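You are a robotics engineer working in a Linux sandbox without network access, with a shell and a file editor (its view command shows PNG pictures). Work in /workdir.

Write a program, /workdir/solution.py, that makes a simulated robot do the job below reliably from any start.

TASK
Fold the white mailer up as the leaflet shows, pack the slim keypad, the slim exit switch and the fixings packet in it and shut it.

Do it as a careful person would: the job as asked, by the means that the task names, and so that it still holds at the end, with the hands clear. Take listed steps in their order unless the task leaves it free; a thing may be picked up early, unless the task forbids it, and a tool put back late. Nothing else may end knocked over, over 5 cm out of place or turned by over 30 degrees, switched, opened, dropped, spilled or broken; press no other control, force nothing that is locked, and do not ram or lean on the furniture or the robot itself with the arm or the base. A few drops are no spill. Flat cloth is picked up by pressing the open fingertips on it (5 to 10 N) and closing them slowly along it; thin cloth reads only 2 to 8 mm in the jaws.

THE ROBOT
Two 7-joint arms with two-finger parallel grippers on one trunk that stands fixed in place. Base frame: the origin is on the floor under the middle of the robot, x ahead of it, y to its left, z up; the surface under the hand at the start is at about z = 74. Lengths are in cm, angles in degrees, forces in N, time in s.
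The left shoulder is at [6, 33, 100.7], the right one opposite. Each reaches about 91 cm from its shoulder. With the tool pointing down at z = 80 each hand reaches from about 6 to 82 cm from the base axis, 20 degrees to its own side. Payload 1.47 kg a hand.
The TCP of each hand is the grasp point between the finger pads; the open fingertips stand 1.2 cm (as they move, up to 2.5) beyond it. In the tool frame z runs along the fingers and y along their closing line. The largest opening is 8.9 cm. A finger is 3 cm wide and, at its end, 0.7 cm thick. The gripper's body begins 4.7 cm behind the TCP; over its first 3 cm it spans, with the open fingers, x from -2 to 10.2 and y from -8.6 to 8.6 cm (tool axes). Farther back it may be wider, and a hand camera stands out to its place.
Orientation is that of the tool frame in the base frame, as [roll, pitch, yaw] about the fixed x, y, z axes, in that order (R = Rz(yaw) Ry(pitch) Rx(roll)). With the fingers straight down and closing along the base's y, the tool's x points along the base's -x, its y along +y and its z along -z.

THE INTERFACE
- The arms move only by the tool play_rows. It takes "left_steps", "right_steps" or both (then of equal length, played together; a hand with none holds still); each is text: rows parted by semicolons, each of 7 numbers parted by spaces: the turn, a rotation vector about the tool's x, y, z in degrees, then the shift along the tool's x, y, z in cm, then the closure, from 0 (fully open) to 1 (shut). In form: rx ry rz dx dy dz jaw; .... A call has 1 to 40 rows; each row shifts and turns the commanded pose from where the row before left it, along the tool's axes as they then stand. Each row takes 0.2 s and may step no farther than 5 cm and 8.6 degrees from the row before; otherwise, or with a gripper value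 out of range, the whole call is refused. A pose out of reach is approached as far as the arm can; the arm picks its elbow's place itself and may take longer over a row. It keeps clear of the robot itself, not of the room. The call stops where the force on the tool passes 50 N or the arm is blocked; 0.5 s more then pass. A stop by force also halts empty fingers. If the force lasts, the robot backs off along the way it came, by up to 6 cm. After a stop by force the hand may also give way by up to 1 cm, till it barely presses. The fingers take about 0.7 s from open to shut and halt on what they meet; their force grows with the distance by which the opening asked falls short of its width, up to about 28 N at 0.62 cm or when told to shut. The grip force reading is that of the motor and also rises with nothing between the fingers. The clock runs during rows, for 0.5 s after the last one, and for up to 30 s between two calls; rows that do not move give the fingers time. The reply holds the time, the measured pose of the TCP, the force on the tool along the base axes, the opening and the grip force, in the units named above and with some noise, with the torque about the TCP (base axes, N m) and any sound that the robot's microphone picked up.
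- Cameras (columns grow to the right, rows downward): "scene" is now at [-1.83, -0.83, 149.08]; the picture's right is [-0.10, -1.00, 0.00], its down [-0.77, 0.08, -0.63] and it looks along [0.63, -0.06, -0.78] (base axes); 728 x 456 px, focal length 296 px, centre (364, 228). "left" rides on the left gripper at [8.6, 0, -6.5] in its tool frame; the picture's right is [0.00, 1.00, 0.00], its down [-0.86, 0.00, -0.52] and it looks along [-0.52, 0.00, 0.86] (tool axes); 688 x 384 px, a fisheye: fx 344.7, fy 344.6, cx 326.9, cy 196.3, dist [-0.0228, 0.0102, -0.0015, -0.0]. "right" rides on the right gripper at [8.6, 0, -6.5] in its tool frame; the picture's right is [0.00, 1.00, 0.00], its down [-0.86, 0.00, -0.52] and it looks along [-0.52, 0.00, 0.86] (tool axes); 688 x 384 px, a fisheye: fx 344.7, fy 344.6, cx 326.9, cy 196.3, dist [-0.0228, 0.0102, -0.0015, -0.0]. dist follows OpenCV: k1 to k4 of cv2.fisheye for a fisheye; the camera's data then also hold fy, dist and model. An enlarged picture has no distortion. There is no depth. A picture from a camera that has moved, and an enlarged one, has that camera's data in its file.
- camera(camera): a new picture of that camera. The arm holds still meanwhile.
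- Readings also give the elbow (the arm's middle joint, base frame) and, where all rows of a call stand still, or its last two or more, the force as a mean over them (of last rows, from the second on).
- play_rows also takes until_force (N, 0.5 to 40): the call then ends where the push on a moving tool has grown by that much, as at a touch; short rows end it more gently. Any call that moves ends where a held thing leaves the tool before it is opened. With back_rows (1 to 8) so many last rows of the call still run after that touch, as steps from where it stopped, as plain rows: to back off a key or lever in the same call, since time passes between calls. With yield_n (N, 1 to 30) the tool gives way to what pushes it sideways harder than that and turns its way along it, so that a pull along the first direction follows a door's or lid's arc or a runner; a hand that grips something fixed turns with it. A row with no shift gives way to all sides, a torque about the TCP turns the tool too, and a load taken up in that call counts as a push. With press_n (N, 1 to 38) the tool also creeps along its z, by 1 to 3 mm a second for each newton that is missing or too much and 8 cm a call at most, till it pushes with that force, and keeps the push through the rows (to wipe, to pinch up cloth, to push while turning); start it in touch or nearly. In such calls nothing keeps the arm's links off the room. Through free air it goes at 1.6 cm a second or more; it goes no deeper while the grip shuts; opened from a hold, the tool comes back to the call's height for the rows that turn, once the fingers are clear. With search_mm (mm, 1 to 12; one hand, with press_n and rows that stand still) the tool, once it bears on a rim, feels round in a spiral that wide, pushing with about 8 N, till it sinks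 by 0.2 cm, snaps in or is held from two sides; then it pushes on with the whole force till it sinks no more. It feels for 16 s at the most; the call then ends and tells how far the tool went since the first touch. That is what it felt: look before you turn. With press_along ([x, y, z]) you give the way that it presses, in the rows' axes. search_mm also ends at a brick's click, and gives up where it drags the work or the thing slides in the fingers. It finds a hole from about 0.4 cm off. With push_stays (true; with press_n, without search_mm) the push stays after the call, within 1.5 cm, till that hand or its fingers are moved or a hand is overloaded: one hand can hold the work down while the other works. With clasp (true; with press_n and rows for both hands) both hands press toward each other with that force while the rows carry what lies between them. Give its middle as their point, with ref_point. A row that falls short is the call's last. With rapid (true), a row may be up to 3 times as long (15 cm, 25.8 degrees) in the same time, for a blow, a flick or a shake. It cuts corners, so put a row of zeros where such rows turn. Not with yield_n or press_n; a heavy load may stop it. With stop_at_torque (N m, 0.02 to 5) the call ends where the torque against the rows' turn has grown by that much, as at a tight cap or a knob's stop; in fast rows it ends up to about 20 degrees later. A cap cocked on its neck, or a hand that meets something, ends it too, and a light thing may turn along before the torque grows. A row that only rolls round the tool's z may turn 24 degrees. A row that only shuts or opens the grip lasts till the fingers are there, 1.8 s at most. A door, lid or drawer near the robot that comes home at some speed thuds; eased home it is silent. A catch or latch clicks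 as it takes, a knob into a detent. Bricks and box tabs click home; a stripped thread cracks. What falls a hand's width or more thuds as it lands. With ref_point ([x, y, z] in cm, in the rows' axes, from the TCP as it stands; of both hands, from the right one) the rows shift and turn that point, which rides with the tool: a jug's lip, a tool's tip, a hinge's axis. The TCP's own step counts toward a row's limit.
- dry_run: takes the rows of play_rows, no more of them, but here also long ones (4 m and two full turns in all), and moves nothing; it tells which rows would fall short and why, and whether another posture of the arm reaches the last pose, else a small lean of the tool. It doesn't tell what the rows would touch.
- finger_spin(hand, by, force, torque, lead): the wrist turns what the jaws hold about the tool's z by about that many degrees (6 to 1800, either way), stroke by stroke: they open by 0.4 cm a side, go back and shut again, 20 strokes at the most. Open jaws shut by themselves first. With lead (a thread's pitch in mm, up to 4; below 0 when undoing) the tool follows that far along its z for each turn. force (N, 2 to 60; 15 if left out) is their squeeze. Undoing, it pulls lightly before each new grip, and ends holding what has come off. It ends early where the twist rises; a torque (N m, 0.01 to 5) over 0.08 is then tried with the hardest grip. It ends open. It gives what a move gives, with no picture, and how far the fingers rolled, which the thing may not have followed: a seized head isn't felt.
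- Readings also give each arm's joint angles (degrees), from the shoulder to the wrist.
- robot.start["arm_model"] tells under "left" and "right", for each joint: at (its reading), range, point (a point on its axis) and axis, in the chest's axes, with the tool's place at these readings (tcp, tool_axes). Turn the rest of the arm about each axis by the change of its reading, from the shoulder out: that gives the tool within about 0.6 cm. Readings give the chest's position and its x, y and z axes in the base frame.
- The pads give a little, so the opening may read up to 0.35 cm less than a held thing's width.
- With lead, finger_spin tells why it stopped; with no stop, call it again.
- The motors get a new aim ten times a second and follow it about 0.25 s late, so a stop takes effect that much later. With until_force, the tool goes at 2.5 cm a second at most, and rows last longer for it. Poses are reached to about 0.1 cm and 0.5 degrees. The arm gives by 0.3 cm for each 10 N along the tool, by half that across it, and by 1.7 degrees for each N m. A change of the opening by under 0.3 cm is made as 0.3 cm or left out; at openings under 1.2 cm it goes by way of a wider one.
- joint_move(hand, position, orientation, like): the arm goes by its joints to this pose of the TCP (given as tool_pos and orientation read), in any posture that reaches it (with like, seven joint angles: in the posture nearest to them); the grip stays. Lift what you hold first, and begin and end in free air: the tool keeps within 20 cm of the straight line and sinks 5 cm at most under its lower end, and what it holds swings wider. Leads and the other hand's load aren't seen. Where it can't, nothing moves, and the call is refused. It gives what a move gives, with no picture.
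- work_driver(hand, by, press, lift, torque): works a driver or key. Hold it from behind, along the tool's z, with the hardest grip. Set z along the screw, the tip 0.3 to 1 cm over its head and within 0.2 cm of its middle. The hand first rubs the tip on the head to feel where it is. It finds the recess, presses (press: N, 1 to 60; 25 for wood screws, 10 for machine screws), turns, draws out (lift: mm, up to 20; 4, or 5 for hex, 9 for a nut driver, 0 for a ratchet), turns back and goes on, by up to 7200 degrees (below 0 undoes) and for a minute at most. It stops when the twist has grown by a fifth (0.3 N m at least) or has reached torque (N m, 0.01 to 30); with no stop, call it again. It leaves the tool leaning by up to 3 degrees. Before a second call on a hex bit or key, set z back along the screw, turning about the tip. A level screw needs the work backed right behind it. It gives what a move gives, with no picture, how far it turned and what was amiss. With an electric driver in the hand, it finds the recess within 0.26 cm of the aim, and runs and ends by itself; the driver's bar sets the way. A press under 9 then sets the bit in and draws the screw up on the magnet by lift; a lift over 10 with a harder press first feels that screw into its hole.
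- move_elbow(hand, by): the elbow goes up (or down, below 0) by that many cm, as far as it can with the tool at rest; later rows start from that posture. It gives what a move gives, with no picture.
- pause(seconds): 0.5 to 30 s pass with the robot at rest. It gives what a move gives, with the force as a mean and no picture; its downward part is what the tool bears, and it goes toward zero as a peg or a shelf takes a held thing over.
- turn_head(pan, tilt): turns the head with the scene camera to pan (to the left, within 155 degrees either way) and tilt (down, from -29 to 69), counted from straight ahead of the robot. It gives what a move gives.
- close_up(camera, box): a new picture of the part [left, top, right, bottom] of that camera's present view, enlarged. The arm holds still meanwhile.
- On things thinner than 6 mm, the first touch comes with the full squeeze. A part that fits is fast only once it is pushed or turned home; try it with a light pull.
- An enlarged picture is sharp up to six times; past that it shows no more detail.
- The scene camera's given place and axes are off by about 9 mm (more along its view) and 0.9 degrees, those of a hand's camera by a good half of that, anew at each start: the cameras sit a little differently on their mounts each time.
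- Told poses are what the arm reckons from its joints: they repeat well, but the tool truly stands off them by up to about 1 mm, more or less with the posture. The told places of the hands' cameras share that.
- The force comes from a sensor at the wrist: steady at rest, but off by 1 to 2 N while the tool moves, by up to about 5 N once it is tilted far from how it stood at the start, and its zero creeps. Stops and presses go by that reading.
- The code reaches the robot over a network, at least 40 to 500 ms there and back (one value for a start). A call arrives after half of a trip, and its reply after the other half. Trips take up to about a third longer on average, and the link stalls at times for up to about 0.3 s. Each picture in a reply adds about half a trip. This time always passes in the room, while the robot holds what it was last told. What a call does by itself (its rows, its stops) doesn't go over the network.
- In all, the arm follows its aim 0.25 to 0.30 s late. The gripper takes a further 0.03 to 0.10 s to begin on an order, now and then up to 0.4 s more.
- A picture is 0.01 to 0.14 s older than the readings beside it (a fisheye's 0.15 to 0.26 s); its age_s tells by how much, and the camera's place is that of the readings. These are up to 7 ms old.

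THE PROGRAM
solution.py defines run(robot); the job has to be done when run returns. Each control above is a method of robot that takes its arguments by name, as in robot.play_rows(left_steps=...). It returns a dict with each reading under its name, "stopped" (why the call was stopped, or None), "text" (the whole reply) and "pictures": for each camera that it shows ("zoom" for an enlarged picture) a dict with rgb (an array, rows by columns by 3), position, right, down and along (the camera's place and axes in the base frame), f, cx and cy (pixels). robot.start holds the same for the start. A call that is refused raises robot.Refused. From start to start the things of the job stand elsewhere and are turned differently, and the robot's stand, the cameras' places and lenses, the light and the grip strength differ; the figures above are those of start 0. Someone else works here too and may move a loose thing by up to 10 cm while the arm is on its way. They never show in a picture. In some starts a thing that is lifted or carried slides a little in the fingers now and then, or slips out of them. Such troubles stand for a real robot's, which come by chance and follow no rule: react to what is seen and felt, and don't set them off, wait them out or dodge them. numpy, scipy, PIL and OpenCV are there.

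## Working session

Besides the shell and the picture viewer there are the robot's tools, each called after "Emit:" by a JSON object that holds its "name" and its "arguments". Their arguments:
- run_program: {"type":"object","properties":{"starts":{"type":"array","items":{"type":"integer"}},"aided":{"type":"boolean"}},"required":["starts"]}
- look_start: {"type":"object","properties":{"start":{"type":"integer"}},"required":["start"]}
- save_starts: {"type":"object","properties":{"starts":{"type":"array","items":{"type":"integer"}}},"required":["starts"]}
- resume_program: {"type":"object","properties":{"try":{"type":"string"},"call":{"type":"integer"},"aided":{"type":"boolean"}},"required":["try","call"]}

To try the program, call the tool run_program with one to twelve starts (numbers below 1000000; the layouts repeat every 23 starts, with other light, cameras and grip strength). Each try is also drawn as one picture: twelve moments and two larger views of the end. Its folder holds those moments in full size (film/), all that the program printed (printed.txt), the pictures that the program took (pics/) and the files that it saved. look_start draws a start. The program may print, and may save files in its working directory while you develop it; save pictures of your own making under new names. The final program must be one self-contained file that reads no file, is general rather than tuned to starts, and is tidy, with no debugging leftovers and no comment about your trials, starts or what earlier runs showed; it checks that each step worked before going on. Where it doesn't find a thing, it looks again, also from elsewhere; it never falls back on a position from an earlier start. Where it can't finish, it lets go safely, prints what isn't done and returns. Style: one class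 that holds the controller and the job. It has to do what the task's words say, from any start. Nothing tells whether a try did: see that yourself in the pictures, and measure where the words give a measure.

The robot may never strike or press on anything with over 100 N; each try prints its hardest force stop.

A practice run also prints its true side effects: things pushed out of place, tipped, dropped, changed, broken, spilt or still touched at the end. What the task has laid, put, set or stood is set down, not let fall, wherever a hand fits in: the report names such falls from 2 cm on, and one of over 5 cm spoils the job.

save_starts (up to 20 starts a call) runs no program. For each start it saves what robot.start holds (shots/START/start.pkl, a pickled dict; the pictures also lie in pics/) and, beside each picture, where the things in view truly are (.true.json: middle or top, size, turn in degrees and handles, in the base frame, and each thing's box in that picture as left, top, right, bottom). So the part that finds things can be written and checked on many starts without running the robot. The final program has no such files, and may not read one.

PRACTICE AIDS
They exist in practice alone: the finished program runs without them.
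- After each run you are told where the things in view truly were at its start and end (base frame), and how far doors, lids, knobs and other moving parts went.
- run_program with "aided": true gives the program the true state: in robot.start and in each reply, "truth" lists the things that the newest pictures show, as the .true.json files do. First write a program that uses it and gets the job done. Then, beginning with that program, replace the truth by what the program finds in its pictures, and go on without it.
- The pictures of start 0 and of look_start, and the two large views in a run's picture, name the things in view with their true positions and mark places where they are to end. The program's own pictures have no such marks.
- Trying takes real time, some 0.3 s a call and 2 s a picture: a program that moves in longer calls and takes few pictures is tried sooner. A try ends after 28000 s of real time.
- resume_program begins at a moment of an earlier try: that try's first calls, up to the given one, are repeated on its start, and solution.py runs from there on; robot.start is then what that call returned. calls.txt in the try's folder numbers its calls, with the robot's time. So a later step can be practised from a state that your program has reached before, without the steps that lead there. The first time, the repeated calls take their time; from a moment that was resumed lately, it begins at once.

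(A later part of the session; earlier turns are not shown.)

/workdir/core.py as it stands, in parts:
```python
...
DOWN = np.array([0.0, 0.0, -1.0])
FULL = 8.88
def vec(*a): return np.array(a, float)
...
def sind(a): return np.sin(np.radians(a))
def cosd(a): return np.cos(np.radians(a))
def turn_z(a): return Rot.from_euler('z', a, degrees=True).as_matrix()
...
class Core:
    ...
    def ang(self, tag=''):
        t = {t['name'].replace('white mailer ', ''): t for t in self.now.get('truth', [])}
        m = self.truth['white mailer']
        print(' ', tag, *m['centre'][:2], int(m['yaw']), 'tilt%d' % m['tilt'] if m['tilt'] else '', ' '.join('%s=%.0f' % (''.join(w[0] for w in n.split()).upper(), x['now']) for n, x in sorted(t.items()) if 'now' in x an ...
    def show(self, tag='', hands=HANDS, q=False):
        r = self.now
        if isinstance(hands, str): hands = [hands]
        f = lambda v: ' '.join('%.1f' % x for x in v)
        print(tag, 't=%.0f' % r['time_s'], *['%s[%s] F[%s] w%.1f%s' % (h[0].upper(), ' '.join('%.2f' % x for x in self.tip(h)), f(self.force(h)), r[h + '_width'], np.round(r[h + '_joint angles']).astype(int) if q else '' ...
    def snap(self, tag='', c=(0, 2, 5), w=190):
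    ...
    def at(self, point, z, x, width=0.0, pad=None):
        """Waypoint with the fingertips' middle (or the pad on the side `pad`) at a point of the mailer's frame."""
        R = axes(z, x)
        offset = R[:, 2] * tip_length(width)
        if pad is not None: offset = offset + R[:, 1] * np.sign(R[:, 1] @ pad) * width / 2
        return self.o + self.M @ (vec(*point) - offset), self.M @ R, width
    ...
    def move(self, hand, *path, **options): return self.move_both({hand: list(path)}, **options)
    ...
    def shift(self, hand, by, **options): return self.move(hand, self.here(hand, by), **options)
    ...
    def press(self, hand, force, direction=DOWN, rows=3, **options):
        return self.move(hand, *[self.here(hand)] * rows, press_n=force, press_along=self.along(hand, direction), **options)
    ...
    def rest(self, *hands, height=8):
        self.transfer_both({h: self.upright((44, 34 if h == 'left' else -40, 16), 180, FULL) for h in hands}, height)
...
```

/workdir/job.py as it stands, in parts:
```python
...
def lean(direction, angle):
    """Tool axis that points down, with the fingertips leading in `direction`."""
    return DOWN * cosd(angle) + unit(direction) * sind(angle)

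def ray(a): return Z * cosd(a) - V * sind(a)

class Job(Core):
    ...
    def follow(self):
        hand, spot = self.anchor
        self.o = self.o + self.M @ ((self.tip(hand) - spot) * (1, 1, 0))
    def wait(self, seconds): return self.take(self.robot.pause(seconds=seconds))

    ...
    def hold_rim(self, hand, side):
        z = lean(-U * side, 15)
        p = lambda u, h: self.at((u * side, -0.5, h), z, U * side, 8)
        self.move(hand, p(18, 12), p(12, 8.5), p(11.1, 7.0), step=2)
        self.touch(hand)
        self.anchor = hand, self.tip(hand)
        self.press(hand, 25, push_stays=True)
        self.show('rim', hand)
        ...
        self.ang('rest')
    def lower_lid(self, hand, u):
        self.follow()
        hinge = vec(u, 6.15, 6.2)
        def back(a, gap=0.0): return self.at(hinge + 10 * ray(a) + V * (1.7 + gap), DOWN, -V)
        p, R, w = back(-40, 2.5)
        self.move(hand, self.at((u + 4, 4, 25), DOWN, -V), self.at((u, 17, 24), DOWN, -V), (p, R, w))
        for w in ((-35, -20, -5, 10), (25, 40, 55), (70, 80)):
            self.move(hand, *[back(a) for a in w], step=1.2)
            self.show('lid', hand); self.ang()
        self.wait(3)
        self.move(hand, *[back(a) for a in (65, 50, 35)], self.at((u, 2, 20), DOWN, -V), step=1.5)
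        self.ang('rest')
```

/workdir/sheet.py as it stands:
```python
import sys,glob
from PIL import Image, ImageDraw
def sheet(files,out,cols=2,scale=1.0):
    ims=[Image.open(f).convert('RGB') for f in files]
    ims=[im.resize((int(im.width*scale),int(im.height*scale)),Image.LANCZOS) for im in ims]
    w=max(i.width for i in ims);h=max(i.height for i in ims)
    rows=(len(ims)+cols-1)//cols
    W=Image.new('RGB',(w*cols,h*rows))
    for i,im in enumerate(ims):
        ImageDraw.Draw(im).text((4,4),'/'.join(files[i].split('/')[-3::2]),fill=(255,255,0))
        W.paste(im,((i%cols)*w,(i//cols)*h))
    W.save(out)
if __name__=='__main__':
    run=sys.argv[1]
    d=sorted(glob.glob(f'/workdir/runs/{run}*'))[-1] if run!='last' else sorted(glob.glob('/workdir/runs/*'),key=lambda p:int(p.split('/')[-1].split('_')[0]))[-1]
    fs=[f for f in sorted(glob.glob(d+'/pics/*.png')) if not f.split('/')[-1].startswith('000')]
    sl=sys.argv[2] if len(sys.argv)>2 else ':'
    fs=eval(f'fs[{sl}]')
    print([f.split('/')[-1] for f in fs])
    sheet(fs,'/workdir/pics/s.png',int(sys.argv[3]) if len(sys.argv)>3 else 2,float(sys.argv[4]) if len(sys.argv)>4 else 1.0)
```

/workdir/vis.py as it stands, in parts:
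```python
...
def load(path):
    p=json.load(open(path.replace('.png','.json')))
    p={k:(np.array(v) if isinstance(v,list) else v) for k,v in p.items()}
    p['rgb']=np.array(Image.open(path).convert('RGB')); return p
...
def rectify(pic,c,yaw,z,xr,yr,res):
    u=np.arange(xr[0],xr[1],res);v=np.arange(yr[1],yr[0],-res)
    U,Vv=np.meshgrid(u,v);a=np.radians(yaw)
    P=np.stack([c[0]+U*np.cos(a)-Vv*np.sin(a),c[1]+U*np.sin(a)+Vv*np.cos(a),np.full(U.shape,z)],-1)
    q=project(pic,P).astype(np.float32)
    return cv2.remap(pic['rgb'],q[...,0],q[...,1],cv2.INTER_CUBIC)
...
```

Emit:
{"name": "resume_program", "arguments": {"try": "034_start0", "call": 192, "aided": true}}

```text
start 0: the program ran to its end; ended at 629 s after 21 calls; force stops 0; side effects: mb box lid is still touched; mb box left side is still touched; picture: runs/035_start0/film.png
truly, at the start (base frame, cm): white mailer middle [54.0, -1.3, 74.1], turned -93.0 degrees; slim keypad middle [58.5, 37.0, 74.8], turned 156.0 degrees; white mailer inside top [54.4, -1.4, 74.3], turned -93.0 degrees; slim exit switch middle [47.3, -33.1, 74.8], turned -26.0 degrees; fixings packet middle [67.3, -23.6, 74.8], turned -59.0 degrees; white mailer right inner wall middle [52.8, -21.4, 74.1], turned to 0.0 degrees (shut 90.0, open 0.0); white mailer right wall top middle [53.0, -18.1, 74.1], turned to 0.0 degrees (shut 90.0, open 0.0); white mailer right outer wall middle [53.2, -14.7, 74.1], turned to 0.0 degrees (shut 90.0, open 0.0); white mailer right front ear middle [44.2, -13.5, 74.1], turned to -0.0 degrees (shut 90.0, open 0.0); white mailer right back ear middle [62.3, -14.6, 74.1], turned to 0.0 degrees (shut 90.0, open 0.0); white mailer front wall middle [44.8, -0.8, 74.1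], turned to 0.0 degrees (shut 90.0, open 0.0); white mailer right lid wing middle [71.6, -13.9, 74.1], turned to 0.0 degrees (shut 90.0, open 0.0); white mailer left front ear middle [45.7, 11.9, 74.1], turned to -0.0 degrees (shut 90.0, open 0.0); white mailer back wall middle [63.2, -1.9, 74.1], turned to -0.0 degrees (shut 90.0, open 0.0); white mailer left outer wall middle [54.8, 12.0, 74.1], turned to 0.0 degrees (shut 90.0, open 0.0); white mailer left wall top middle [55.0, 15.4, 74.1], turned to 0.0 degrees (shut 90.0, open 0.0)
truly, at the end (base frame, cm): white mailer middle [45.4, -7.3, 74.1], turned -104.0 degrees; slim keypad middle [58.5, 37.0, 74.8], turned 156.0 degrees; white mailer inside top [45.8, -7.4, 74.3], turned -104.0 degrees; slim exit switch middle [50.1, -46.0, 74.8], turned 90.0 degrees; fixings packet middle [67.4, -23.9, 74.8], turned -60.0 degrees; white mailer left wall top middle [47.8, 2.5, 80.2], turned to 91.5 degrees (shut 90.0, open 0.0); white mailer left outer wall middle [47.9, 2.8, 77.2], turned to 89.6 degrees (shut 90.0, open 0.0); white mailer left front ear middle [44.5, 3.3, 77.1], turned to 89.5 degrees (shut 90.0, open 0.0); white mailer left inner wall middle [47.7, 2.1, 77.2], turned to 87.8 degrees (shut 90.0, open 0.0); white mailer left lid wing middle [47.6, 1.7, 82.5], turned to 88.6 degrees (shut 90.0, open 0.0); white mailer lid middle [46.8, -7.6, 84.2], turned to 47.9 degrees (shut 90.0, open 0.0); white mailer front wall middle [39.4, -5.8, 77.2], turned to 89.5 degrees (shut 90.0, open 0.0); white mailer tuck flap middle [40.1, -5.9, 86.8], turned to 68.4 degrees (shut 90.0, open 0.0); white mailer back wall middle [51.3, -8.7, 77.2], turned to 91.2 degrees (shut 90.0, open 0.0); white mailer right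 lid wing middle [43.1, -16.2, 82.5], turned to 87.9 degrees (shut 90.0, open 0.0); white mailer right wall top middle [43.0, -17.0, 80.3], turned to 89.7 degrees (shut 90.0, open 0.0)
truly, parts that move: white mailer right inner wall turns from 90 (shut) to 0 (open) degrees: 0 at the start, 0 to 89.8 on the way, 89.6 at the end; white mailer right wall top turns from 90 (shut) to 0 (open) degrees: 0 at the start, 0 to 90.8 on the way, 89.7 at the end; white mailer right outer wall turns from 90 (shut) to 0 (open) degrees: 0 at the start, 0 to 90.1 on the way, 89.5 at the end; white mailer right front ear turns from 90 (shut) to 0 (open) degrees: -0 at the start, -0 to 89.7 on the way, 89.5 at the end; white mailer right back ear turns from 90 (shut) to 0 (open) degrees: 0 at the start, 0 to 0 on the way, 0 at the end; white mailer front wall turns from 90 (shut) to 0 (open) degrees: 0 at the start, 0 to 89.5 on the way, 89.5 at the end; white mailer right lid wing turns from 90 (shut) to 0 (open) degrees: 0 at the start, 0 to 150.6 on the way, 87.9 at the end; white mailer left front ear turns from 90 (shut) to 0 (open) degrees: -0 at the start, -0 to 90.1 on the way, 89.5 at the end
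   46.5 -6.5 -93  
 t=559 L[-10.79 -0.33 6.15] F[-4.6 -4.5 25.1] w8.4[ 158  -24 -128  129   -9   30  122] R[18.35 0.15 13.90] F[0.3 -0.2 0.1] w0.0[  85  -65  -81  138  -42   57 -145]
pinch t=575 R[-2.45 6.14 21.47] F[1.8 0.2 2.5] w0.3[ 52  16 -24  96   7  70 119]
   46.5 -6.5 -93  
flap t=577 R[-2.45 11.37 19.99] F[1.4 -1.6 6.0] w0.3
   46.6 -6.5 -92  BW=86 L=-23 TF=42
flap t=579 R[-2.46 13.66 16.67] F[1.6 1.3 7.5] w0.3
   46.6 -6.5 -92  BW=87 L=-46 TF=85
flap t=581 R[-2.43 13.64 13.79] F[0.8 0.8 6.7] w0.3
   46.6 -6.5 -92  L=-60 TF=121
flap t=583 R[-2.37 13.25 12.76] F[-0.2 1.5 7.6] w0.3
   46.6 -6.5 -92  L=-60 TF=141
back t=601 R[-2.43 9.56 18.33] F[3.4 -0.3 4.5] w0.3[118  41 -84 138  -4  -2 148]
   46.6 -6.5 -92  L=-32 TF=86
  rest 46.6 -6.5 -92  L=-32 TF=84
  flap 46.6 -6.5 -92  L=-32 TF=84
lid t=617 R[2.98 6.19 16.08] F[0.4 3.7 0.2] w0.0
   46.4 -6.7 -94  L=5 TF=78
lid t=620 R[3.05 -0.40 11.89] F[0.1 1.0 1.5] w0.0
   45.4 -7.2 -104  L=48 TF=68
lid t=622 R[3.00 -2.02 7.96] F[-1.3 0.3 2.8] w0.0
   45.4 -7.3 -104  L=77 TF=68
  rest 45.4 -7.3 -104  L=48 TF=68
  lid 45.4 -7.3 -104  L=48 TF=68
```

```bash
cd /workdir; python3 sheet.py last 1: 2 0.8; ls runs/035_start0/film; cat runs/035_start0/calls.txt | tail -22
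```

```text
['243_zoom.png', '255_zoom.png', '263_zoom.png']
00_483s.png
01_483s.png
02_509s.png
03_509s.png
04_537s.png
05_537s.png
06_560s.png
07_560s.png
08_598s.png
09_598s.png
10_629s.png
11_629s.png
192 559.4 s play_rows
193 559.7 s camera
194 560.2 s close_up
195 569.7 s play_rows
196 571.7 s play_rows
197 575.4 s play_rows
198 577.4 s play_rows
199 579.2 s play_rows
200 581.0 s play_rows
201 582.6 s play_rows
202 598.4 s pause
203 600.6 s play_rows
204 602.4 s play_rows
205 602.7 s close_up
206 611.7 s play_rows
207 614.1 s play_rows
208 617.4 s play_rows
209 620.4 s play_rows
210 622.2 s play_rows
211 626.0 s pause
212 628.9 s play_rows
213 629.2 s close_up
```

View /workdir/pics/s.png

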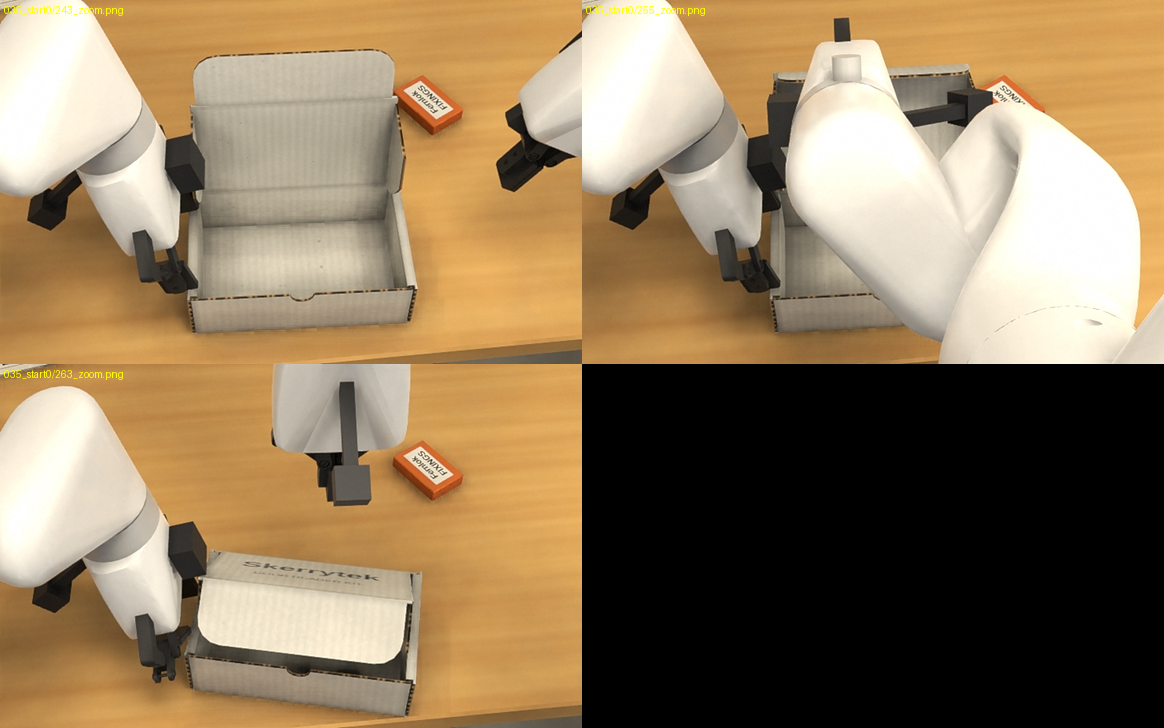

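```bash
cd /workdir; python3 - <<'E'
s=open('job.py').read()
i=s.index("    def lower_lid")
s=s[:i]+'''    def close_lid(self, hand, u):
        self.follow()
        hinge = vec(u, 6.15, 6.2)
        def face(lid, flap, r=3.0, rise=0.0):
            return self.at(hinge + 12 * ray(lid) + r * ray(lid + flap) + 0.1 * ray(lid + flap - 90) + Z * rise, DOWN, U, 6.3, -V)
        def top(lid, r): return self.at(hinge + r * ray(lid) + 0.1 * ray(lid - 90), DOWN, U, 6.3, V)
        self.move(hand, self.at((u, 2, 25), lean(V, 30), U, 6.3), face(-32, 84, rise=4), face(-32, 84, rise=1.5))
        for w in (((-32, 88), (-28, 98), (-20, 104)), ((-5, 107), (10, 108)), ((25, 108), (40, 108)), ((52, 109), (60, 110)), ((66, 110, 2.7), (72, 108, 2.0))):
            self.move(hand, *[face(*a) for a in w], step=0.6)
            self.show('face', hand); self.ang()
        for a in ((78, 6.5), (83, 8.5), (87, 10.4)):
            self.move(hand, top(*a), step=0.5)
            self.show('top', hand); self.ang()
        for f in (5, 10, 15):
            self.press(hand, f, rows=6)
            self.show('press', hand); self.ang()
        self.shift(hand, (0, 0, 4), step=0.5); self.ang('off')
'''
s=s.replace("z = lean(-U * side, 15)\n        p = lambda u, h","z = lean(-U * side, 26)\n        p = lambda u, h").replace("p(12, 8.5), p(11.1, 7.0), step=2)","p(12, 8.3), p(11.1, 6.8), step=2)")
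open('job.py','w').write(s)
s=open('job.py').read()
open('core.py','w').write(open('core.py').read()) if 0 else None
E
cat > solution.py <<'E'
import sys; sys.path.insert(0,'/workdir')
from job import *
def run(robot):
    j=Job(robot)
    j.M=turn_z(-92.4)
    j.snap('',(0,4,8))
    j.shift('left',(0,0,2),step=1)
    j.hold_rim('left',-1)
    j.close_lid('right',2.8)
    j.snap('lid',(0,4,8))
    j.wait(10); j.ang()
    j.shift('left',(-2,0,3),step=1)
    j.rest('left','right')
    j.snap('lid',(0,0,4),w=130)
E
```

```text
(no output)
```

Emit:
{"name": "resume_program", "arguments": {"try": "035_start0", "call": 204, "aided": true}}

```text
start 0: the program ran to its end; ended at 670 s after 27 calls; force stops 1, the hardest at 54 N; side effects: none; picture: runs/036_start0/film.png
truly, at the start (base frame, cm): white mailer middle [54.0, -1.3, 74.1], turned -93.0 degrees; slim keypad middle [58.5, 37.0, 74.8], turned 156.0 degrees; white mailer inside top [54.4, -1.4, 74.3], turned -93.0 degrees; slim exit switch middle [47.3, -33.1, 74.8], turned -26.0 degrees; fixings packet middle [67.3, -23.6, 74.8], turned -59.0 degrees; white mailer right inner wall middle [52.8, -21.4, 74.1], turned to 0.0 degrees (shut 90.0, open 0.0); white mailer right wall top middle [53.0, -18.1, 74.1], turned to 0.0 degrees (shut 90.0, open 0.0); white mailer right outer wall middle [53.2, -14.7, 74.1], turned to 0.0 degrees (shut 90.0, open 0.0); white mailer right front ear middle [44.2, -13.5, 74.1], turned to -0.0 degrees (shut 90.0, open 0.0); white mailer right back ear middle [62.3, -14.6, 74.1], turned to 0.0 degrees (shut 90.0, open 0.0); white mailer front wall middle [44.8, -0.8, 74.1], turned to 0.0 degrees (shut 90.0, open 0.0); white mailer right lid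 wing middle [71.6, -13.9, 74.1], turned to 0.0 degrees (shut 90.0, open 0.0); white mailer left front ear middle [45.7, 11.9, 74.1], turned to -0.0 degrees (shut 90.0, open 0.0); white mailer back wall middle [63.2, -1.9, 74.1], turned to -0.0 degrees (shut 90.0, open 0.0); white mailer left outer wall middle [54.8, 12.0, 74.1], turned to 0.0 degrees (shut 90.0, open 0.0); white mailer left wall top middle [55.0, 15.4, 74.1], turned to 0.0 degrees (shut 90.0, open 0.0)
truly, at the end (base frame, cm): white mailer middle [42.1, -6.8, 74.1], turned -94.0 degrees; slim keypad middle [58.5, 37.0, 74.8], turned 156.0 degrees; slim exit switch middle [50.1, -46.0, 74.8], turned 90.0 degrees; fixings packet middle [67.4, -23.9, 74.8], turned -60.0 degrees; white mailer right wall top middle [41.5, -16.8, 80.3], turned to 89.7 degrees (shut 90.0, open 0.0); white mailer right outer wall middle [41.5, -17.2, 77.2], turned to 89.6 degrees (shut 90.0, open 0.0); white mailer right back ear middle [44.9, -17.0, 77.0], turned to 89.6 degrees (shut 90.0, open 0.0); white mailer right inner wall middle [41.5, -16.5, 77.3], turned to 89.6 degrees (shut 90.0, open 0.0); white mailer right lid wing middle [41.6, -16.1, 77.8], turned to 89.0 degrees (shut 90.0, open 0.0); white mailer right front ear middle [38.1, -16.6, 77.1], turned to 89.5 degrees (shut 90.0, open 0.0); white mailer left wall top middle [42.8, 3.2, 80.2], turned to 91.4 degrees (shut 90.0, open 0.0); white mailer left outer wall middle [42.8, 3.5, 77.2], turned to 89.6 degrees (shut 90.0, open 0.0); white mailer left front ear middle [39.3, 3.4, 77.1], turned to 89.5 degrees (shut 90.0, open 0.0); white mailer left inner wall middle [42.7, 2.8, 77.2], turned to 88.0 degrees (shut 90.0, open 0.0); white mailer left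 lid wing middle [42.7, 2.4, 77.8], turned to 89.0 degrees (shut 90.0, open 0.0); white mailer lid middle [42.2, -6.8, 80.0], turned to 91.1 degrees (shut 90.0, open 0.0)
truly, parts that move: white mailer right inner wall turns from 90 (shut) to 0 (open) degrees: 0 at the start, 0 to 89.6 on the way, 89.6 at the end; white mailer right wall top turns from 90 (shut) to 0 (open) degrees: 0 at the start, 0 to 89.7 on the way, 89.7 at the end; white mailer right outer wall turns from 90 (shut) to 0 (open) degrees: 0 at the start, 0 to 89.6 on the way, 89.6 at the end; white mailer right front ear turns from 90 (shut) to 0 (open) degrees: -0 at the start, -0 to 89.5 on the way, 89.5 at the end; white mailer right back ear turns from 90 (shut) to 0 (open) degrees: 0 at the start, 0 to 89.6 on the way, 89.6 at the end; white mailer front wall turns from 90 (shut) to 0 (open) degrees: 0 at the start, 0 to 89.5 on the way, 89.4 at the end; white mailer right lid wing turns from 90 (shut) to 0 (open) degrees: 0 at the start, 0 to 89 on the way, 89 at the end; white mailer left front ear turns from 90 (shut) to 0 (open) degrees: -0 at the start, -0 to 90.1 on the way, 89.5 at the end
   46.6 -6.5 -92  L=-32 TF=84
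rim t=613 L[-11.02 -0.30 5.81] F[-2.8 -2.9 21.6] w8.3
face t=618 R[2.82 10.52 17.92] F[-0.2 0.9 1.6] w6.3
   46.6 -6.6 -92  L=-21 TF=104
face t=621 R[2.81 4.46 16.64] F[-0.5 0.3 1.1] w6.3
   46.6 -6.6 -92  TF=109
face t=625 R[2.76 0.32 13.46] F[1.7 2.3 10.3] w6.7
   46.6 -6.7 -92  L=16 TF=84
face t=627 R[2.74 -0.94 10.80] F[7.9 4.9 31.4] w7.9
   46.6 -6.6 -92  L=30
face t=629 R[2.67 -1.52 9.91] F[9.4 10.9 47.9] w9.2
   46.6 -6.6 -92  L=37 TF=84
   STOP stopped in row 2 (right hand): the force on the tool passed its limit at 54 N (the readings are from after the stop); th
top t=630 R[2.57 -0.31 10.19] F[3.7 9.6 18.2] w7.0
   46.4 -6.6 -93  L=28 TF=106
top t=634 R[2.65 -5.08 7.61] F[-0.4 2.3 7.9] w6.4
   44.2 -6.7 -94  L=74 TF=107
top t=636 R[2.87 -7.59 6.63] F[-0.7 1.4 2.8] w6.2
   42.1 -6.9 -94  L=86 TF=93
press t=638 R[2.87 -7.52 6.54] F[1.1 0.3 4.2] w6.2
   42.1 -6.9 -94  L=87 TF=93
press t=640 R[2.86 -7.50 6.18] F[2.9 -0.7 9.6] w6.4
   42.1 -6.9 -94  
press t=642 R[2.85 -7.46 6.16] F[5.0 -2.3 15.6] w6.4
   42.1 -6.9 -94  
  off 42.1 -6.8 -94  
  lid 42.1 -6.8 -94  
   42.1 -6.8 -94  
  lid 42.1 -6.8 -94
```

```bash
cd /workdir; python3 - <<'E'
s=open('job.py').read()
i=s.index("    def close_lid")
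s=s[:i]+'''    def close_lid(self, hand, u):
        self.follow()
        def spot(lid, back, width=FULL, gap=0.0, rise=0.0):
            point = vec(u, 6.15, 6.2 + rise) + (12 - back) * ray(lid) + 0.1 * ray(lid - 90) + V * (gap + back * max(0, -sind(lid)))
            return self.at(point, DOWN, U, width, V)
        def steer(lid, back, flap):
            return spot(lid, back, back * sind(lid) + max(0.35, 0.1 + back * cosd(lid) * np.tan(np.radians(180 - lid - flap))))
        self.move(hand, self.at((u, 2, 25), lean(V, 30), U, FULL), spot(-32, 2, gap=2, rise=7.5), spot(-32, 2, gap=2))
        for w in (((-32, 2), (-15, 2), (0, 2)), ((15, 2.4), (30, 3.2)), ((45, 4.7), (55, 6))):
            self.move(hand, *[spot(*a) for a in w], step=1.0)
            self.show('lid', hand); self.ang()
        for w in (((55, 6, 90), (55, 6, 100), (55, 6, 108)), ((60, 6.5, 110),), ((64, 7, 110),), ((68, 7, 110),), ((74, 7, 110),)):
            self.move(hand, *[steer(*a) for a in w], step=0.3)
            self.show('steer', hand); self.ang()
        for a in ((79, 6), (84, 4), (88, 1.6)):
            self.move(hand, spot(*a, 7.1), step=0.5)
            self.show('top', hand); self.ang()
        for f in (5, 10, 15):
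            self.press(hand, f, rows=6)
            self.show('press', hand); self.ang()
        self.shift(hand, (0, 0, 4), step=0.5); self.ang('off')
'''
open('job.py','w').write(s)
E
grep -n "" runs/036_start0/calls.txt | sed -n 204,214p
cat > solution.py <<'E'
import sys; sys.path.insert(0,'/workdir')
from job import *
def run(robot):
    j=Job(robot)
    j.M=turn_z(-92.4)
    j.snap('',(0,4,8))
    j.shift('left',(0,0,2),step=1)
    j.hold_rim('left',-1)
    j.close_lid('right',2.8)
    j.wait(10); j.ang()
    j.shift('left',(-2,0,3),step=1)
    j.rest('left','right')
    j.snap('lid',(0,0,4),w=130)
E
```

```text
204:204 602.4 s play_rows
205:205 602.8 s camera
206:206 603.2 s close_up
207:207 605.1 s play_rows
208:208 608.7 s play_rows
209:209 610.7 s play_rows
210:210 612.7 s play_rows
211:211 615.4 s play_rows
212:212 617.8 s play_rows
213:213 621.0 s play_rows
214:214 624.6 s play_rows
```

Emit:
{"name": "resume_program", "arguments": {"try": "035_start0", "call": 204, "aided": true}}

```text
start 0: the program ran to its end; ended at 670 s after 28 calls; force stops 0; side effects: none; picture: runs/037_start0/film.png
truly, at the start (base frame, cm): white mailer middle [54.0, -1.3, 74.1], turned -93.0 degrees; slim keypad middle [58.5, 37.0, 74.8], turned 156.0 degrees; white mailer inside top [54.4, -1.4, 74.3], turned -93.0 degrees; slim exit switch middle [47.3, -33.1, 74.8], turned -26.0 degrees; fixings packet middle [67.3, -23.6, 74.8], turned -59.0 degrees; white mailer right inner wall middle [52.8, -21.4, 74.1], turned to 0.0 degrees (shut 90.0, open 0.0); white mailer right wall top middle [53.0, -18.1, 74.1], turned to 0.0 degrees (shut 90.0, open 0.0); white mailer right outer wall middle [53.2, -14.7, 74.1], turned to 0.0 degrees (shut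 90.0, open 0.0); white mailer right front ear middle [44.2, -13.5, 74.1], turned to -0.0 degrees (shut 90.0, open 0.0); white mailer right back ear middle [62.3, -14.6, 74.1], turned to 0.0 degrees (shut 90.0, open 0.0); white mailer front wall middle [44.8, -0.8, 74.1], turned to 0.0 degrees (shut 90.0, open 0.0); white mailer right lid wing middle [71.6, -13.9, 74.1], turned to 0.0 degrees (shut 90.0, open 0.0); white mailer left front ear middle [45.7, 11.9, 74.1], turned to -0.0 degrees (shut 90.0, open 0.0); white mailer back wall middle [63.2, -1.9, 74.1], turned to -0.0 degrees (shut 90.0, open 0.0); white mailer left outer wall middle [54.8, 12.0, 74.1], turned to 0.0 degrees (shut 90.0, open 0.0); white mailer left wall top middle [55.0, 15.4, 74.1], turned to 0.0 degrees (shut 90.0, open 0.0)
truly, at the end (base frame, cm): white mailer middle [46.6, -6.7, 74.1], turned -92.0 degrees; slim keypad middle [58.5, 37.0, 74.8], turned 156.0 degrees; slim exit switch middle [50.1, -46.0, 74.8], turned 90.0 degrees; fixings packet middle [67.4, -23.9, 74.8], turned -60.0 degrees; white mailer right wall top middle [46.2, -16.8, 80.3], turned to 89.7 degrees (shut 90.0, open 0.0); white mailer right outer wall middle [46.2, -17.1, 77.2], turned to 89.5 degrees (shut 90.0, open 0.0); white mailer right front ear middle [42.7, -16.6, 77.1], turned to 89.5 degrees (shut 90.0, open 0.0); white mailer right inner wall middle [46.2, -16.4, 77.3], turned to 89.6 degrees (shut 90.0, open 0.0); white mailer right lid wing middle [46.2, -16.0, 77.8], turned to 89.0 degrees (shut 90.0, open 0.0); white mailer right back ear middle [49.5, -16.9, 77.0], turned to 89.6 degrees (shut 90.0, open 0.0); white mailer left wall top middle [47.0, 3.3, 80.2], turned to 91.4 degrees (shut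 90.0, open 0.0); white mailer left outer wall middle [47.0, 3.6, 77.2], turned to 89.6 degrees (shut 90.0, open 0.0); white mailer left front ear middle [43.6, 3.4, 77.1], turned to 89.5 degrees (shut 90.0, open 0.0); white mailer left inner wall middle [47.0, 2.9, 77.2], turned to 88.0 degrees (shut 90.0, open 0.0); white mailer left lid wing middle [47.0, 2.5, 77.8], turned to 89.0 degrees (shut 90.0, open 0.0); white mailer lid middle [46.6, -6.7, 80.1], turned to 90.6 degrees (shut 90.0, open 0.0)
truly, parts that move: white mailer right inner wall turns from 90 (shut) to 0 (open) degrees: 0 at the start, 0 to 89.6 on the way, 89.6 at the end; white mailer right wall top turns from 90 (shut) to 0 (open) degrees: 0 at the start, 0 to 89.7 on the way, 89.7 at the end; white mailer right outer wall turns from 90 (shut) to 0 (open) degrees: 0 at the start, 0 to 89.5 on the way, 89.5 at the end; white mailer right front ear turns from 90 (shut) to 0 (open) degrees: -0 at the start, -0 to 89.5 on the way, 89.5 at the end; white mailer right back ear turns from 90 (shut) to 0 (open) degrees: 0 at the start, 0 to 89.6 on the way, 89.6 at the end; white mailer front wall turns from 90 (shut) to 0 (open) degrees: 0 at the start, 0 to 89.5 on the way, 89.1 at the end; white mailer right lid wing turns from 90 (shut) to 0 (open) degrees: 0 at the start, 0 to 89 on the way, 89 at the end; white mailer left front ear turns from 90 (shut) to 0 (open) degrees: -0 at the start, -0 to 90 on the way, 89.5 at the end
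   46.6 -6.5 -92  L=-32 TF=84
rim t=612 L[-10.95 -0.36 5.82] F[-2.6 -3.5 23.5] w8.3
lid t=618 R[2.71 1.81 16.16] F[-0.4 0.9 -0.1] w8.9
   46.6 -6.7 -92  L=-2 TF=84
lid t=620 R[2.85 -2.56 13.93] F[-0.6 1.7 0.3] w8.9
   46.6 -6.7 -92  L=26 TF=84
lid t=622 R[2.67 -3.14 9.90] F[0.7 0.7 4.1] w8.9
   46.6 -6.7 -92  L=50 TF=84
steer t=624 R[2.73 -2.00 9.65] F[-1.6 -1.5 4.2] w6.1
   46.6 -6.7 -92  L=54 TF=110
steer t=626 R[2.77 -1.54 9.20] F[-0.8 -0.4 5.9] w6.4
   46.6 -6.7 -92  L=55 TF=117
steer t=627 R[2.81 -1.64 8.57] F[-2.0 1.2 6.1] w6.8
   46.6 -6.7 -92  L=60 TF=116
steer t=628 R[2.77 -1.83 8.19] F[-1.2 1.4 7.1] w6.9
   46.6 -6.7 -92  L=64 TF=116
steer t=631 R[2.80 -2.20 7.69] F[-0.1 0.7 5.7] w7.2
   46.6 -6.7 -92  L=70 TF=108
top t=632 R[2.92 -3.16 7.31] F[-0.2 1.3 1.3] w7.0
   46.6 -6.7 -92  L=79 TF=99
top t=634 R[2.79 -5.27 7.15] F[-1.2 1.8 1.9] w7.0
   46.6 -6.7 -92  L=83 TF=96
top t=636 R[2.84 -7.82 6.63] F[-0.2 1.6 2.2] w7.0
   46.6 -6.7 -92  L=87
press t=638 R[2.82 -7.82 6.33] F[-0.1 1.1 1.9] w7.0
   46.6 -6.7 -92  
press t=640 R[2.81 -7.55 5.83] F[1.9 2.0 7.5] w7.1
   46.6 -6.7 -92  
press t=643 R[2.75 -7.22 5.57] F[3.0 5.7 12.7] w7.3
   46.6 -6.7 -92  
  off 46.6 -6.7 -92  
   46.6 -6.7 -92  
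  lid 46.6 -6.7 -92
```

```bash
cd /workdir; python3 - <<'E'
import pickle,numpy as np,glob
from PIL import Image
fs=sorted(glob.glob('runs/037_start0/pics/*zoom.png'))
print(fs)
import subprocess
print(subprocess.run("grep -l zoom runs/00[1-4]*/pics/*.json | head -20; ls pics",shell=True,capture_output=True,text=True).stdout)
E
python3 sheet.py last -1: 1 1
```

```text
['runs/037_start0/pics/259_zoom.png', 'runs/037_start0/pics/286_zoom.png']
s.png
s1.png
sheet0.png

['286_zoom.png']
```

View /workdir/pics/s.png

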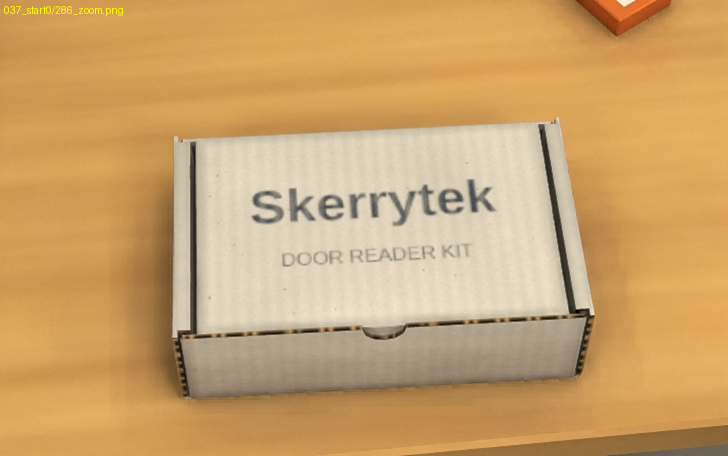

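```bash
cd /workdir; ls runs | head -8; ls runs/001*/pics | grep png; cat vis.py; cat kin.py
```

```text
003_start0
004_start0
005_start0
006_start0
007_start0
008_start0
009_start0
010_start0
import numpy as np, json, cv2
from PIL import Image
def load(path):
    p=json.load(open(path.replace('.png','.json')))
    p={k:(np.array(v) if isinstance(v,list) else v) for k,v in p.items()}
    p['rgb']=np.array(Image.open(path).convert('RGB')); return p
def project(pic,P):
    d=np.asarray(P,float)-pic['position']
    x,y,z=d@pic['right'],d@pic['down'],d@pic['along']
    if pic.get('model')=='fisheye':
        r=np.hypot(x,y)+1e-9; t=np.arctan2(r,z); k=pic['dist']
        td=t*(1+k[0]*t**2+k[1]*t**4+k[2]*t**6+k[3]*t**8)
        return np.stack([pic['cx']+pic['f']*td*x/r,pic['cy']+pic['fy']*td*y/r],-1)
    z=np.maximum(z,1e-3)
    return np.stack([pic['cx']+pic['f']*x/z,pic['cy']+pic.get('fy',pic['f'])*y/z],-1)
def rectify(pic,c,yaw,z,xr,yr,res):
    u=np.arange(xr[0],xr[1],res);v=np.arange(yr[1],yr[0],-res)
    U,Vv=np.meshgrid(u,v);a=np.radians(yaw)
    P=np.stack([c[0]+U*np.cos(a)-Vv*np.sin(a),c[1]+U*np.sin(a)+Vv*np.cos(a),np.full(U.shape,z)],-1)
    q=project(pic,P).astype(np.float32)
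    return cv2.remap(pic['rgb'],q[...,0],q[...,1],cv2.INTER_CUBIC)
def grid(im,xr,yr,res,st=2):
    im=im.copy()
    for x in range(int(np.ceil(xr[0]/st))*st,int(xr[1])+1,st):
        c=int(round((x-xr[0])/res)); o=im.copy(); cv2.line(o,(c,0),(c,im.shape[0]),(0,0,255),1); im=cv2.addWeighted(o,.3,im,.7,0); cv2.putText(im,str(x),(c+2,12),0,0.4,(255,255,0),1)
    for y in range(int(np.ceil(yr[0]/st))*st,int(yr[1])+1,st):
        c=int(round((yr[1]-y)/res)); o=im.copy(); cv2.line(o,(0,c),(im.shape[1],c),(0,0,255),1); im=cv2.addWeighted(o,.3,im,.7,0); cv2.putText(im,str(y),(2,c-2),0,0.4,(255,255,0),1)
    return im
import numpy as np, pickle
from scipy.spatial.transform import Rotation as Rot
def rod(a,t):
    K=np.array([[0,-a[2],a[1]],[a[2],0,-a[0]],[-a[1],a[0],0]])
    return np.eye(3)+np.sin(t)*K+(1-np.cos(t))*K@K
class Arm:
    def __init__(s,m,chest=(0,0,100.7)):
        s.at=np.array(m['at']);s.rng=np.array(m['range']);s.pt=np.array(m['point'])+chest
        s.ax=np.array(m['axis']);s.ax/=np.linalg.norm(s.ax,axis=1)[:,None]
        s.tcp=np.array(m['tcp'])+chest;s.R0=Rot.from_matrix(np.array(m['tool_axes']).T).as_matrix()
    def fk(s,q):
        R=np.eye(3);t=np.zeros(3);pts=[];axs=[]
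        for i in range(7):
            pts.append(R@s.pt[i]+t);axs.append(R@s.ax[i])
            Q=rod(s.ax[i],np.radians(q[i]-s.at[i]))
            t=R@(s.pt[i]-Q@s.pt[i])+t;R=R@Q
        return R@s.tcp+t,R@s.R0,np.array(pts),np.array(axs)
    def ik(s,p,R,q,it=60,center=0.0):
        q=np.array(q,float);mid=s.rng.mean(1);half=(s.rng[:,1]-s.rng[:,0])/2
        for k in range(it):
            t,Rt,pts,axs=s.fk(q)
            e=np.r_[p-t,20*Rot.from_matrix(R@Rt.T).as_rotvec()]
            J=np.vstack([np.cross(axs,t-pts).T,20*axs.T])
            Jp=J.T@np.linalg.inv(J@J.T+0.5*np.eye(6))
            dq=np.degrees(Jp@e)
            if center and k<it-10:
                g=-center*((q-mid)/half)**5*10
                dq+=g-Jp@(J@g)
            m=np.abs(dq).max()
            if m>15:dq*=15/m
            q=np.clip(q+dq,s.rng[:,0]+1,s.rng[:,1]-1)
            if not center and np.linalg.norm(e)<0.01:break
        t,Rt,_,_=s.fk(q)
        return q,np.linalg.norm(np.r_[p-t,20*Rot.from_matrix(R@Rt.T).as_rotvec()])
def arms():
    d=pickle.load(open('/workdir/shots/0/start.pkl','rb'))
    return {h:Arm(d['arm_model'][h]) for h in ('left','right')}
if __name__=='__main__':
    A=arms();np.set_printoptions(precision=2,suppress=True)
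    for h in A:
        t,R,p,a=A[h].fk(np.zeros(7));print(h,t,'\n',R,'\n',np.c_[p,a])
    print(A['right'].fk([168.3, -56.2, -125.8, 62.4, -25.2, 105.7, -143.4])[::2])ls: cannot access 'runs/001*/pics': No such file or directory
```

```bash
cd /workdir; ls runs; for d in runs/003* runs/004* runs/005*; do echo $d; ls $d/pics | grep png | tr '\n' ' '; done; ls start0/pics shots/0 shots/0/pics; python3 sheet.py 003 : 3 0.55
```

```text
003_start0
004_start0
005_start0
006_start0
007_start0
008_start0
009_start0
010_start0
011_start0
012_start0
013_start0
014_start0
015_start0
016_start0
017_start0
018_start0
019_start0
020_start0
021_start0
022_start0
023_start0
024_start0
025_start0
026_start0
027_start0
028_start0
029_start0
030_start0
031_start0
032_start0
033_start0
034_start0
035_start0
036_start0
037_start0
runs/003_start0
000_left.png 000_right.png 000_scene.png 002_scene.png 003_zoom.png 004_zoom.png runs/004_start0
000_left.png 000_right.png 000_scene.png 002_zoom.png 003_zoom.png 004_zoom.png 007_right.png 008_zoom.png 010_right.png 011_zoom.png 013_right.png 014_zoom.png 017_right.png 018_zoom.png 022_left.png 023_zoom.png runs/005_start0
000_left.png 000_right.png 000_scene.png 004_zoom.png 006_zoom.png 009_zoom.png 011_zoom.png 014_zoom.png 028_left.png shots/0:
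pics
start.pkl

shots/0/pics:
000_left.json
000_left.png
000_left.true.json
000_right.json
000_right.png
000_right.true.json
000_scene.json
000_scene.png
000_scene.true.json

start0/pics:
000_left.json
000_left.png
000_right.json
000_right.png
000_scene.json
000_scene.png
['002_scene.png', '003_zoom.png', '004_zoom.png']
```

View /workdir/pics/s.png

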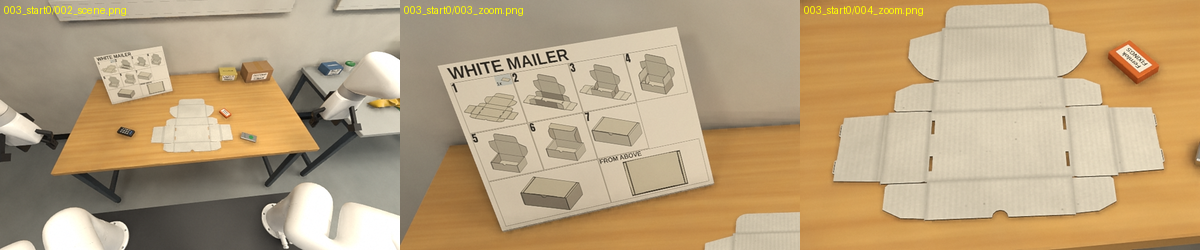

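```bash
cd /workdir; python3 - <<'E'
from PIL import Image
im=Image.open('runs/003_start0/pics/003_zoom.png').crop((60,40,580,430)).resize((1300,975),Image.LANCZOS); im.save('pics/s.png')
E
```

```text
(no output)
```

View /workdir/pics/s.png

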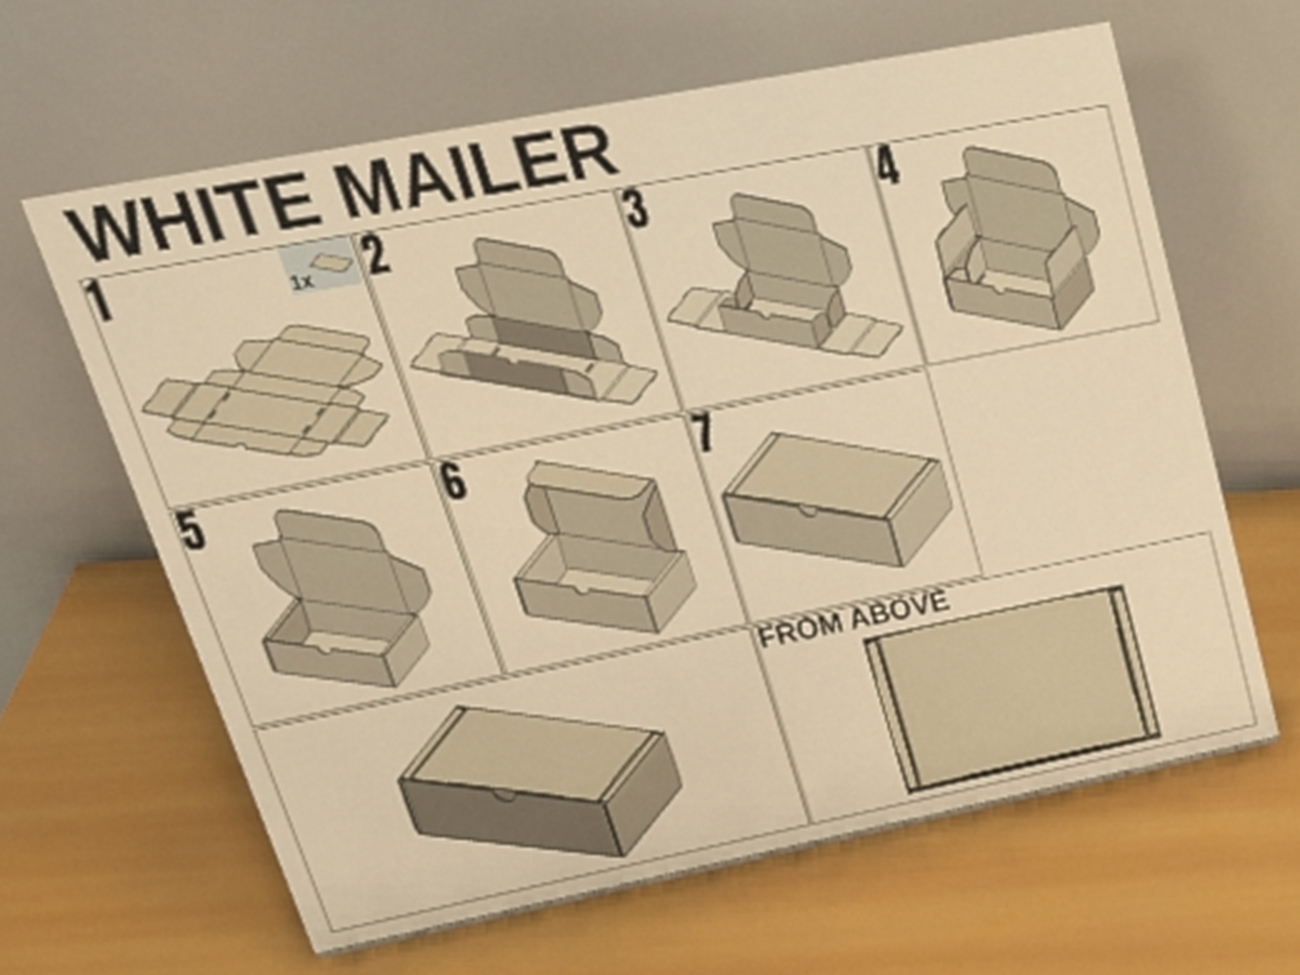

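```bash
cd /workdir; cat > lay.py <<'E'
import json,pickle,numpy as np,cv2
from vis import *
def truth(s):
    T={}
    for c in ('scene','left','right'):
        for t in json.load(open(f'/workdir/shots/{s}/pics/000_{c}.true.json')): T.setdefault(t['name'],t)
    return T
half=[(0,-12.2),(15.7,-12.2),(15.7,-6.3),(23.05,-6.1),(23.05,6.1),(15.7,6.3),(15.7,12.2),(9.3,12.3),(14.35,16),(14.35,21),(9.2,24.2),(8.7,29.7),(0,29.7)]
OUT=np.array(half+[(-u,v) for u,v in half[::-1]])
def rot(a): a=np.radians(a); return np.array([[np.cos(a),-np.sin(a)],[np.sin(a),np.cos(a)]])
if __name__=='__main__':
    print(json.load(open('shots/0/pics/000_scene.true.json'))[:2])
    ims=[]
    for s in range(23):
        T=truth(s); p=load(f'shots/{s}/pics/000_scene.png'); res=0.55
        im=rectify(p,(0,0),-90,74,(-85,85),(25,125),res)
        px=lambda P: np.round(np.stack([(-P[...,1]+85)/res,(125-P[...,0])/res],-1)).astype(np.int32)
        m=T['white mailer']; cv2.polylines(im,[px(OUT@rot(m['yaw']).T+m['centre'][:2])],True,(0,0,255),1)
        line='%2d M %.0f %.0f %.0f z%.1f'%(s,*m['centre'][:2],m['yaw'],m['centre'][2])
        for n,(w,l),c in (('slim keypad',(4.4,9.6),(255,0,0)),('slim exit switch',(4.2,8.6),(0,255,0)),('fixings packet',(4.6,7),(255,0,255))):
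            if n not in T: line+=' | --'; continue
            t=T[n]; q=np.array([(1,1),(1,-1),(-1,-1),(-1,1)])*(w/2,l/2)
            cv2.polylines(im,[px(q@rot(t['yaw']).T+t['centre'][:2])],True,c,1)
            sh=np.array([6,33 if t['centre'][1]>0 else -33]); d=np.array(t['centre'][:2])-sh
            line+=' | %.0f %.0f y%.0f d%.0f a%.0f'%(*t['centre'][:2],t['yaw'],np.linalg.norm(d),(t['yaw']+90-np.degrees(np.arctan2(d[1],d[0]))+90)%180-90)
        print(line)
        cv2.putText(im,str(s),(3,14),0,0.5,(255,255,0),2); ims.append(im)
    ims.append(ims[0]*0)
    cv2.imwrite('pics/s.png',np.vstack([np.hstack(ims[i:i+4]) for i in range(0,24,4)])[...,::-1])
E
python3 lay.py
```

```text
Traceback (most recent call last):
  File "/workdir/lay.py", line 12, in <module>
    print(json.load(open('shots/0/pics/000_scene.true.json'))[:2])
          ~~~~~~~~~~~~~~~~~~~~~~~~~~~~~~~~~~~~~~~~~~~~~~~~~~~^^^^
KeyError: slice(None, 2, None)
```

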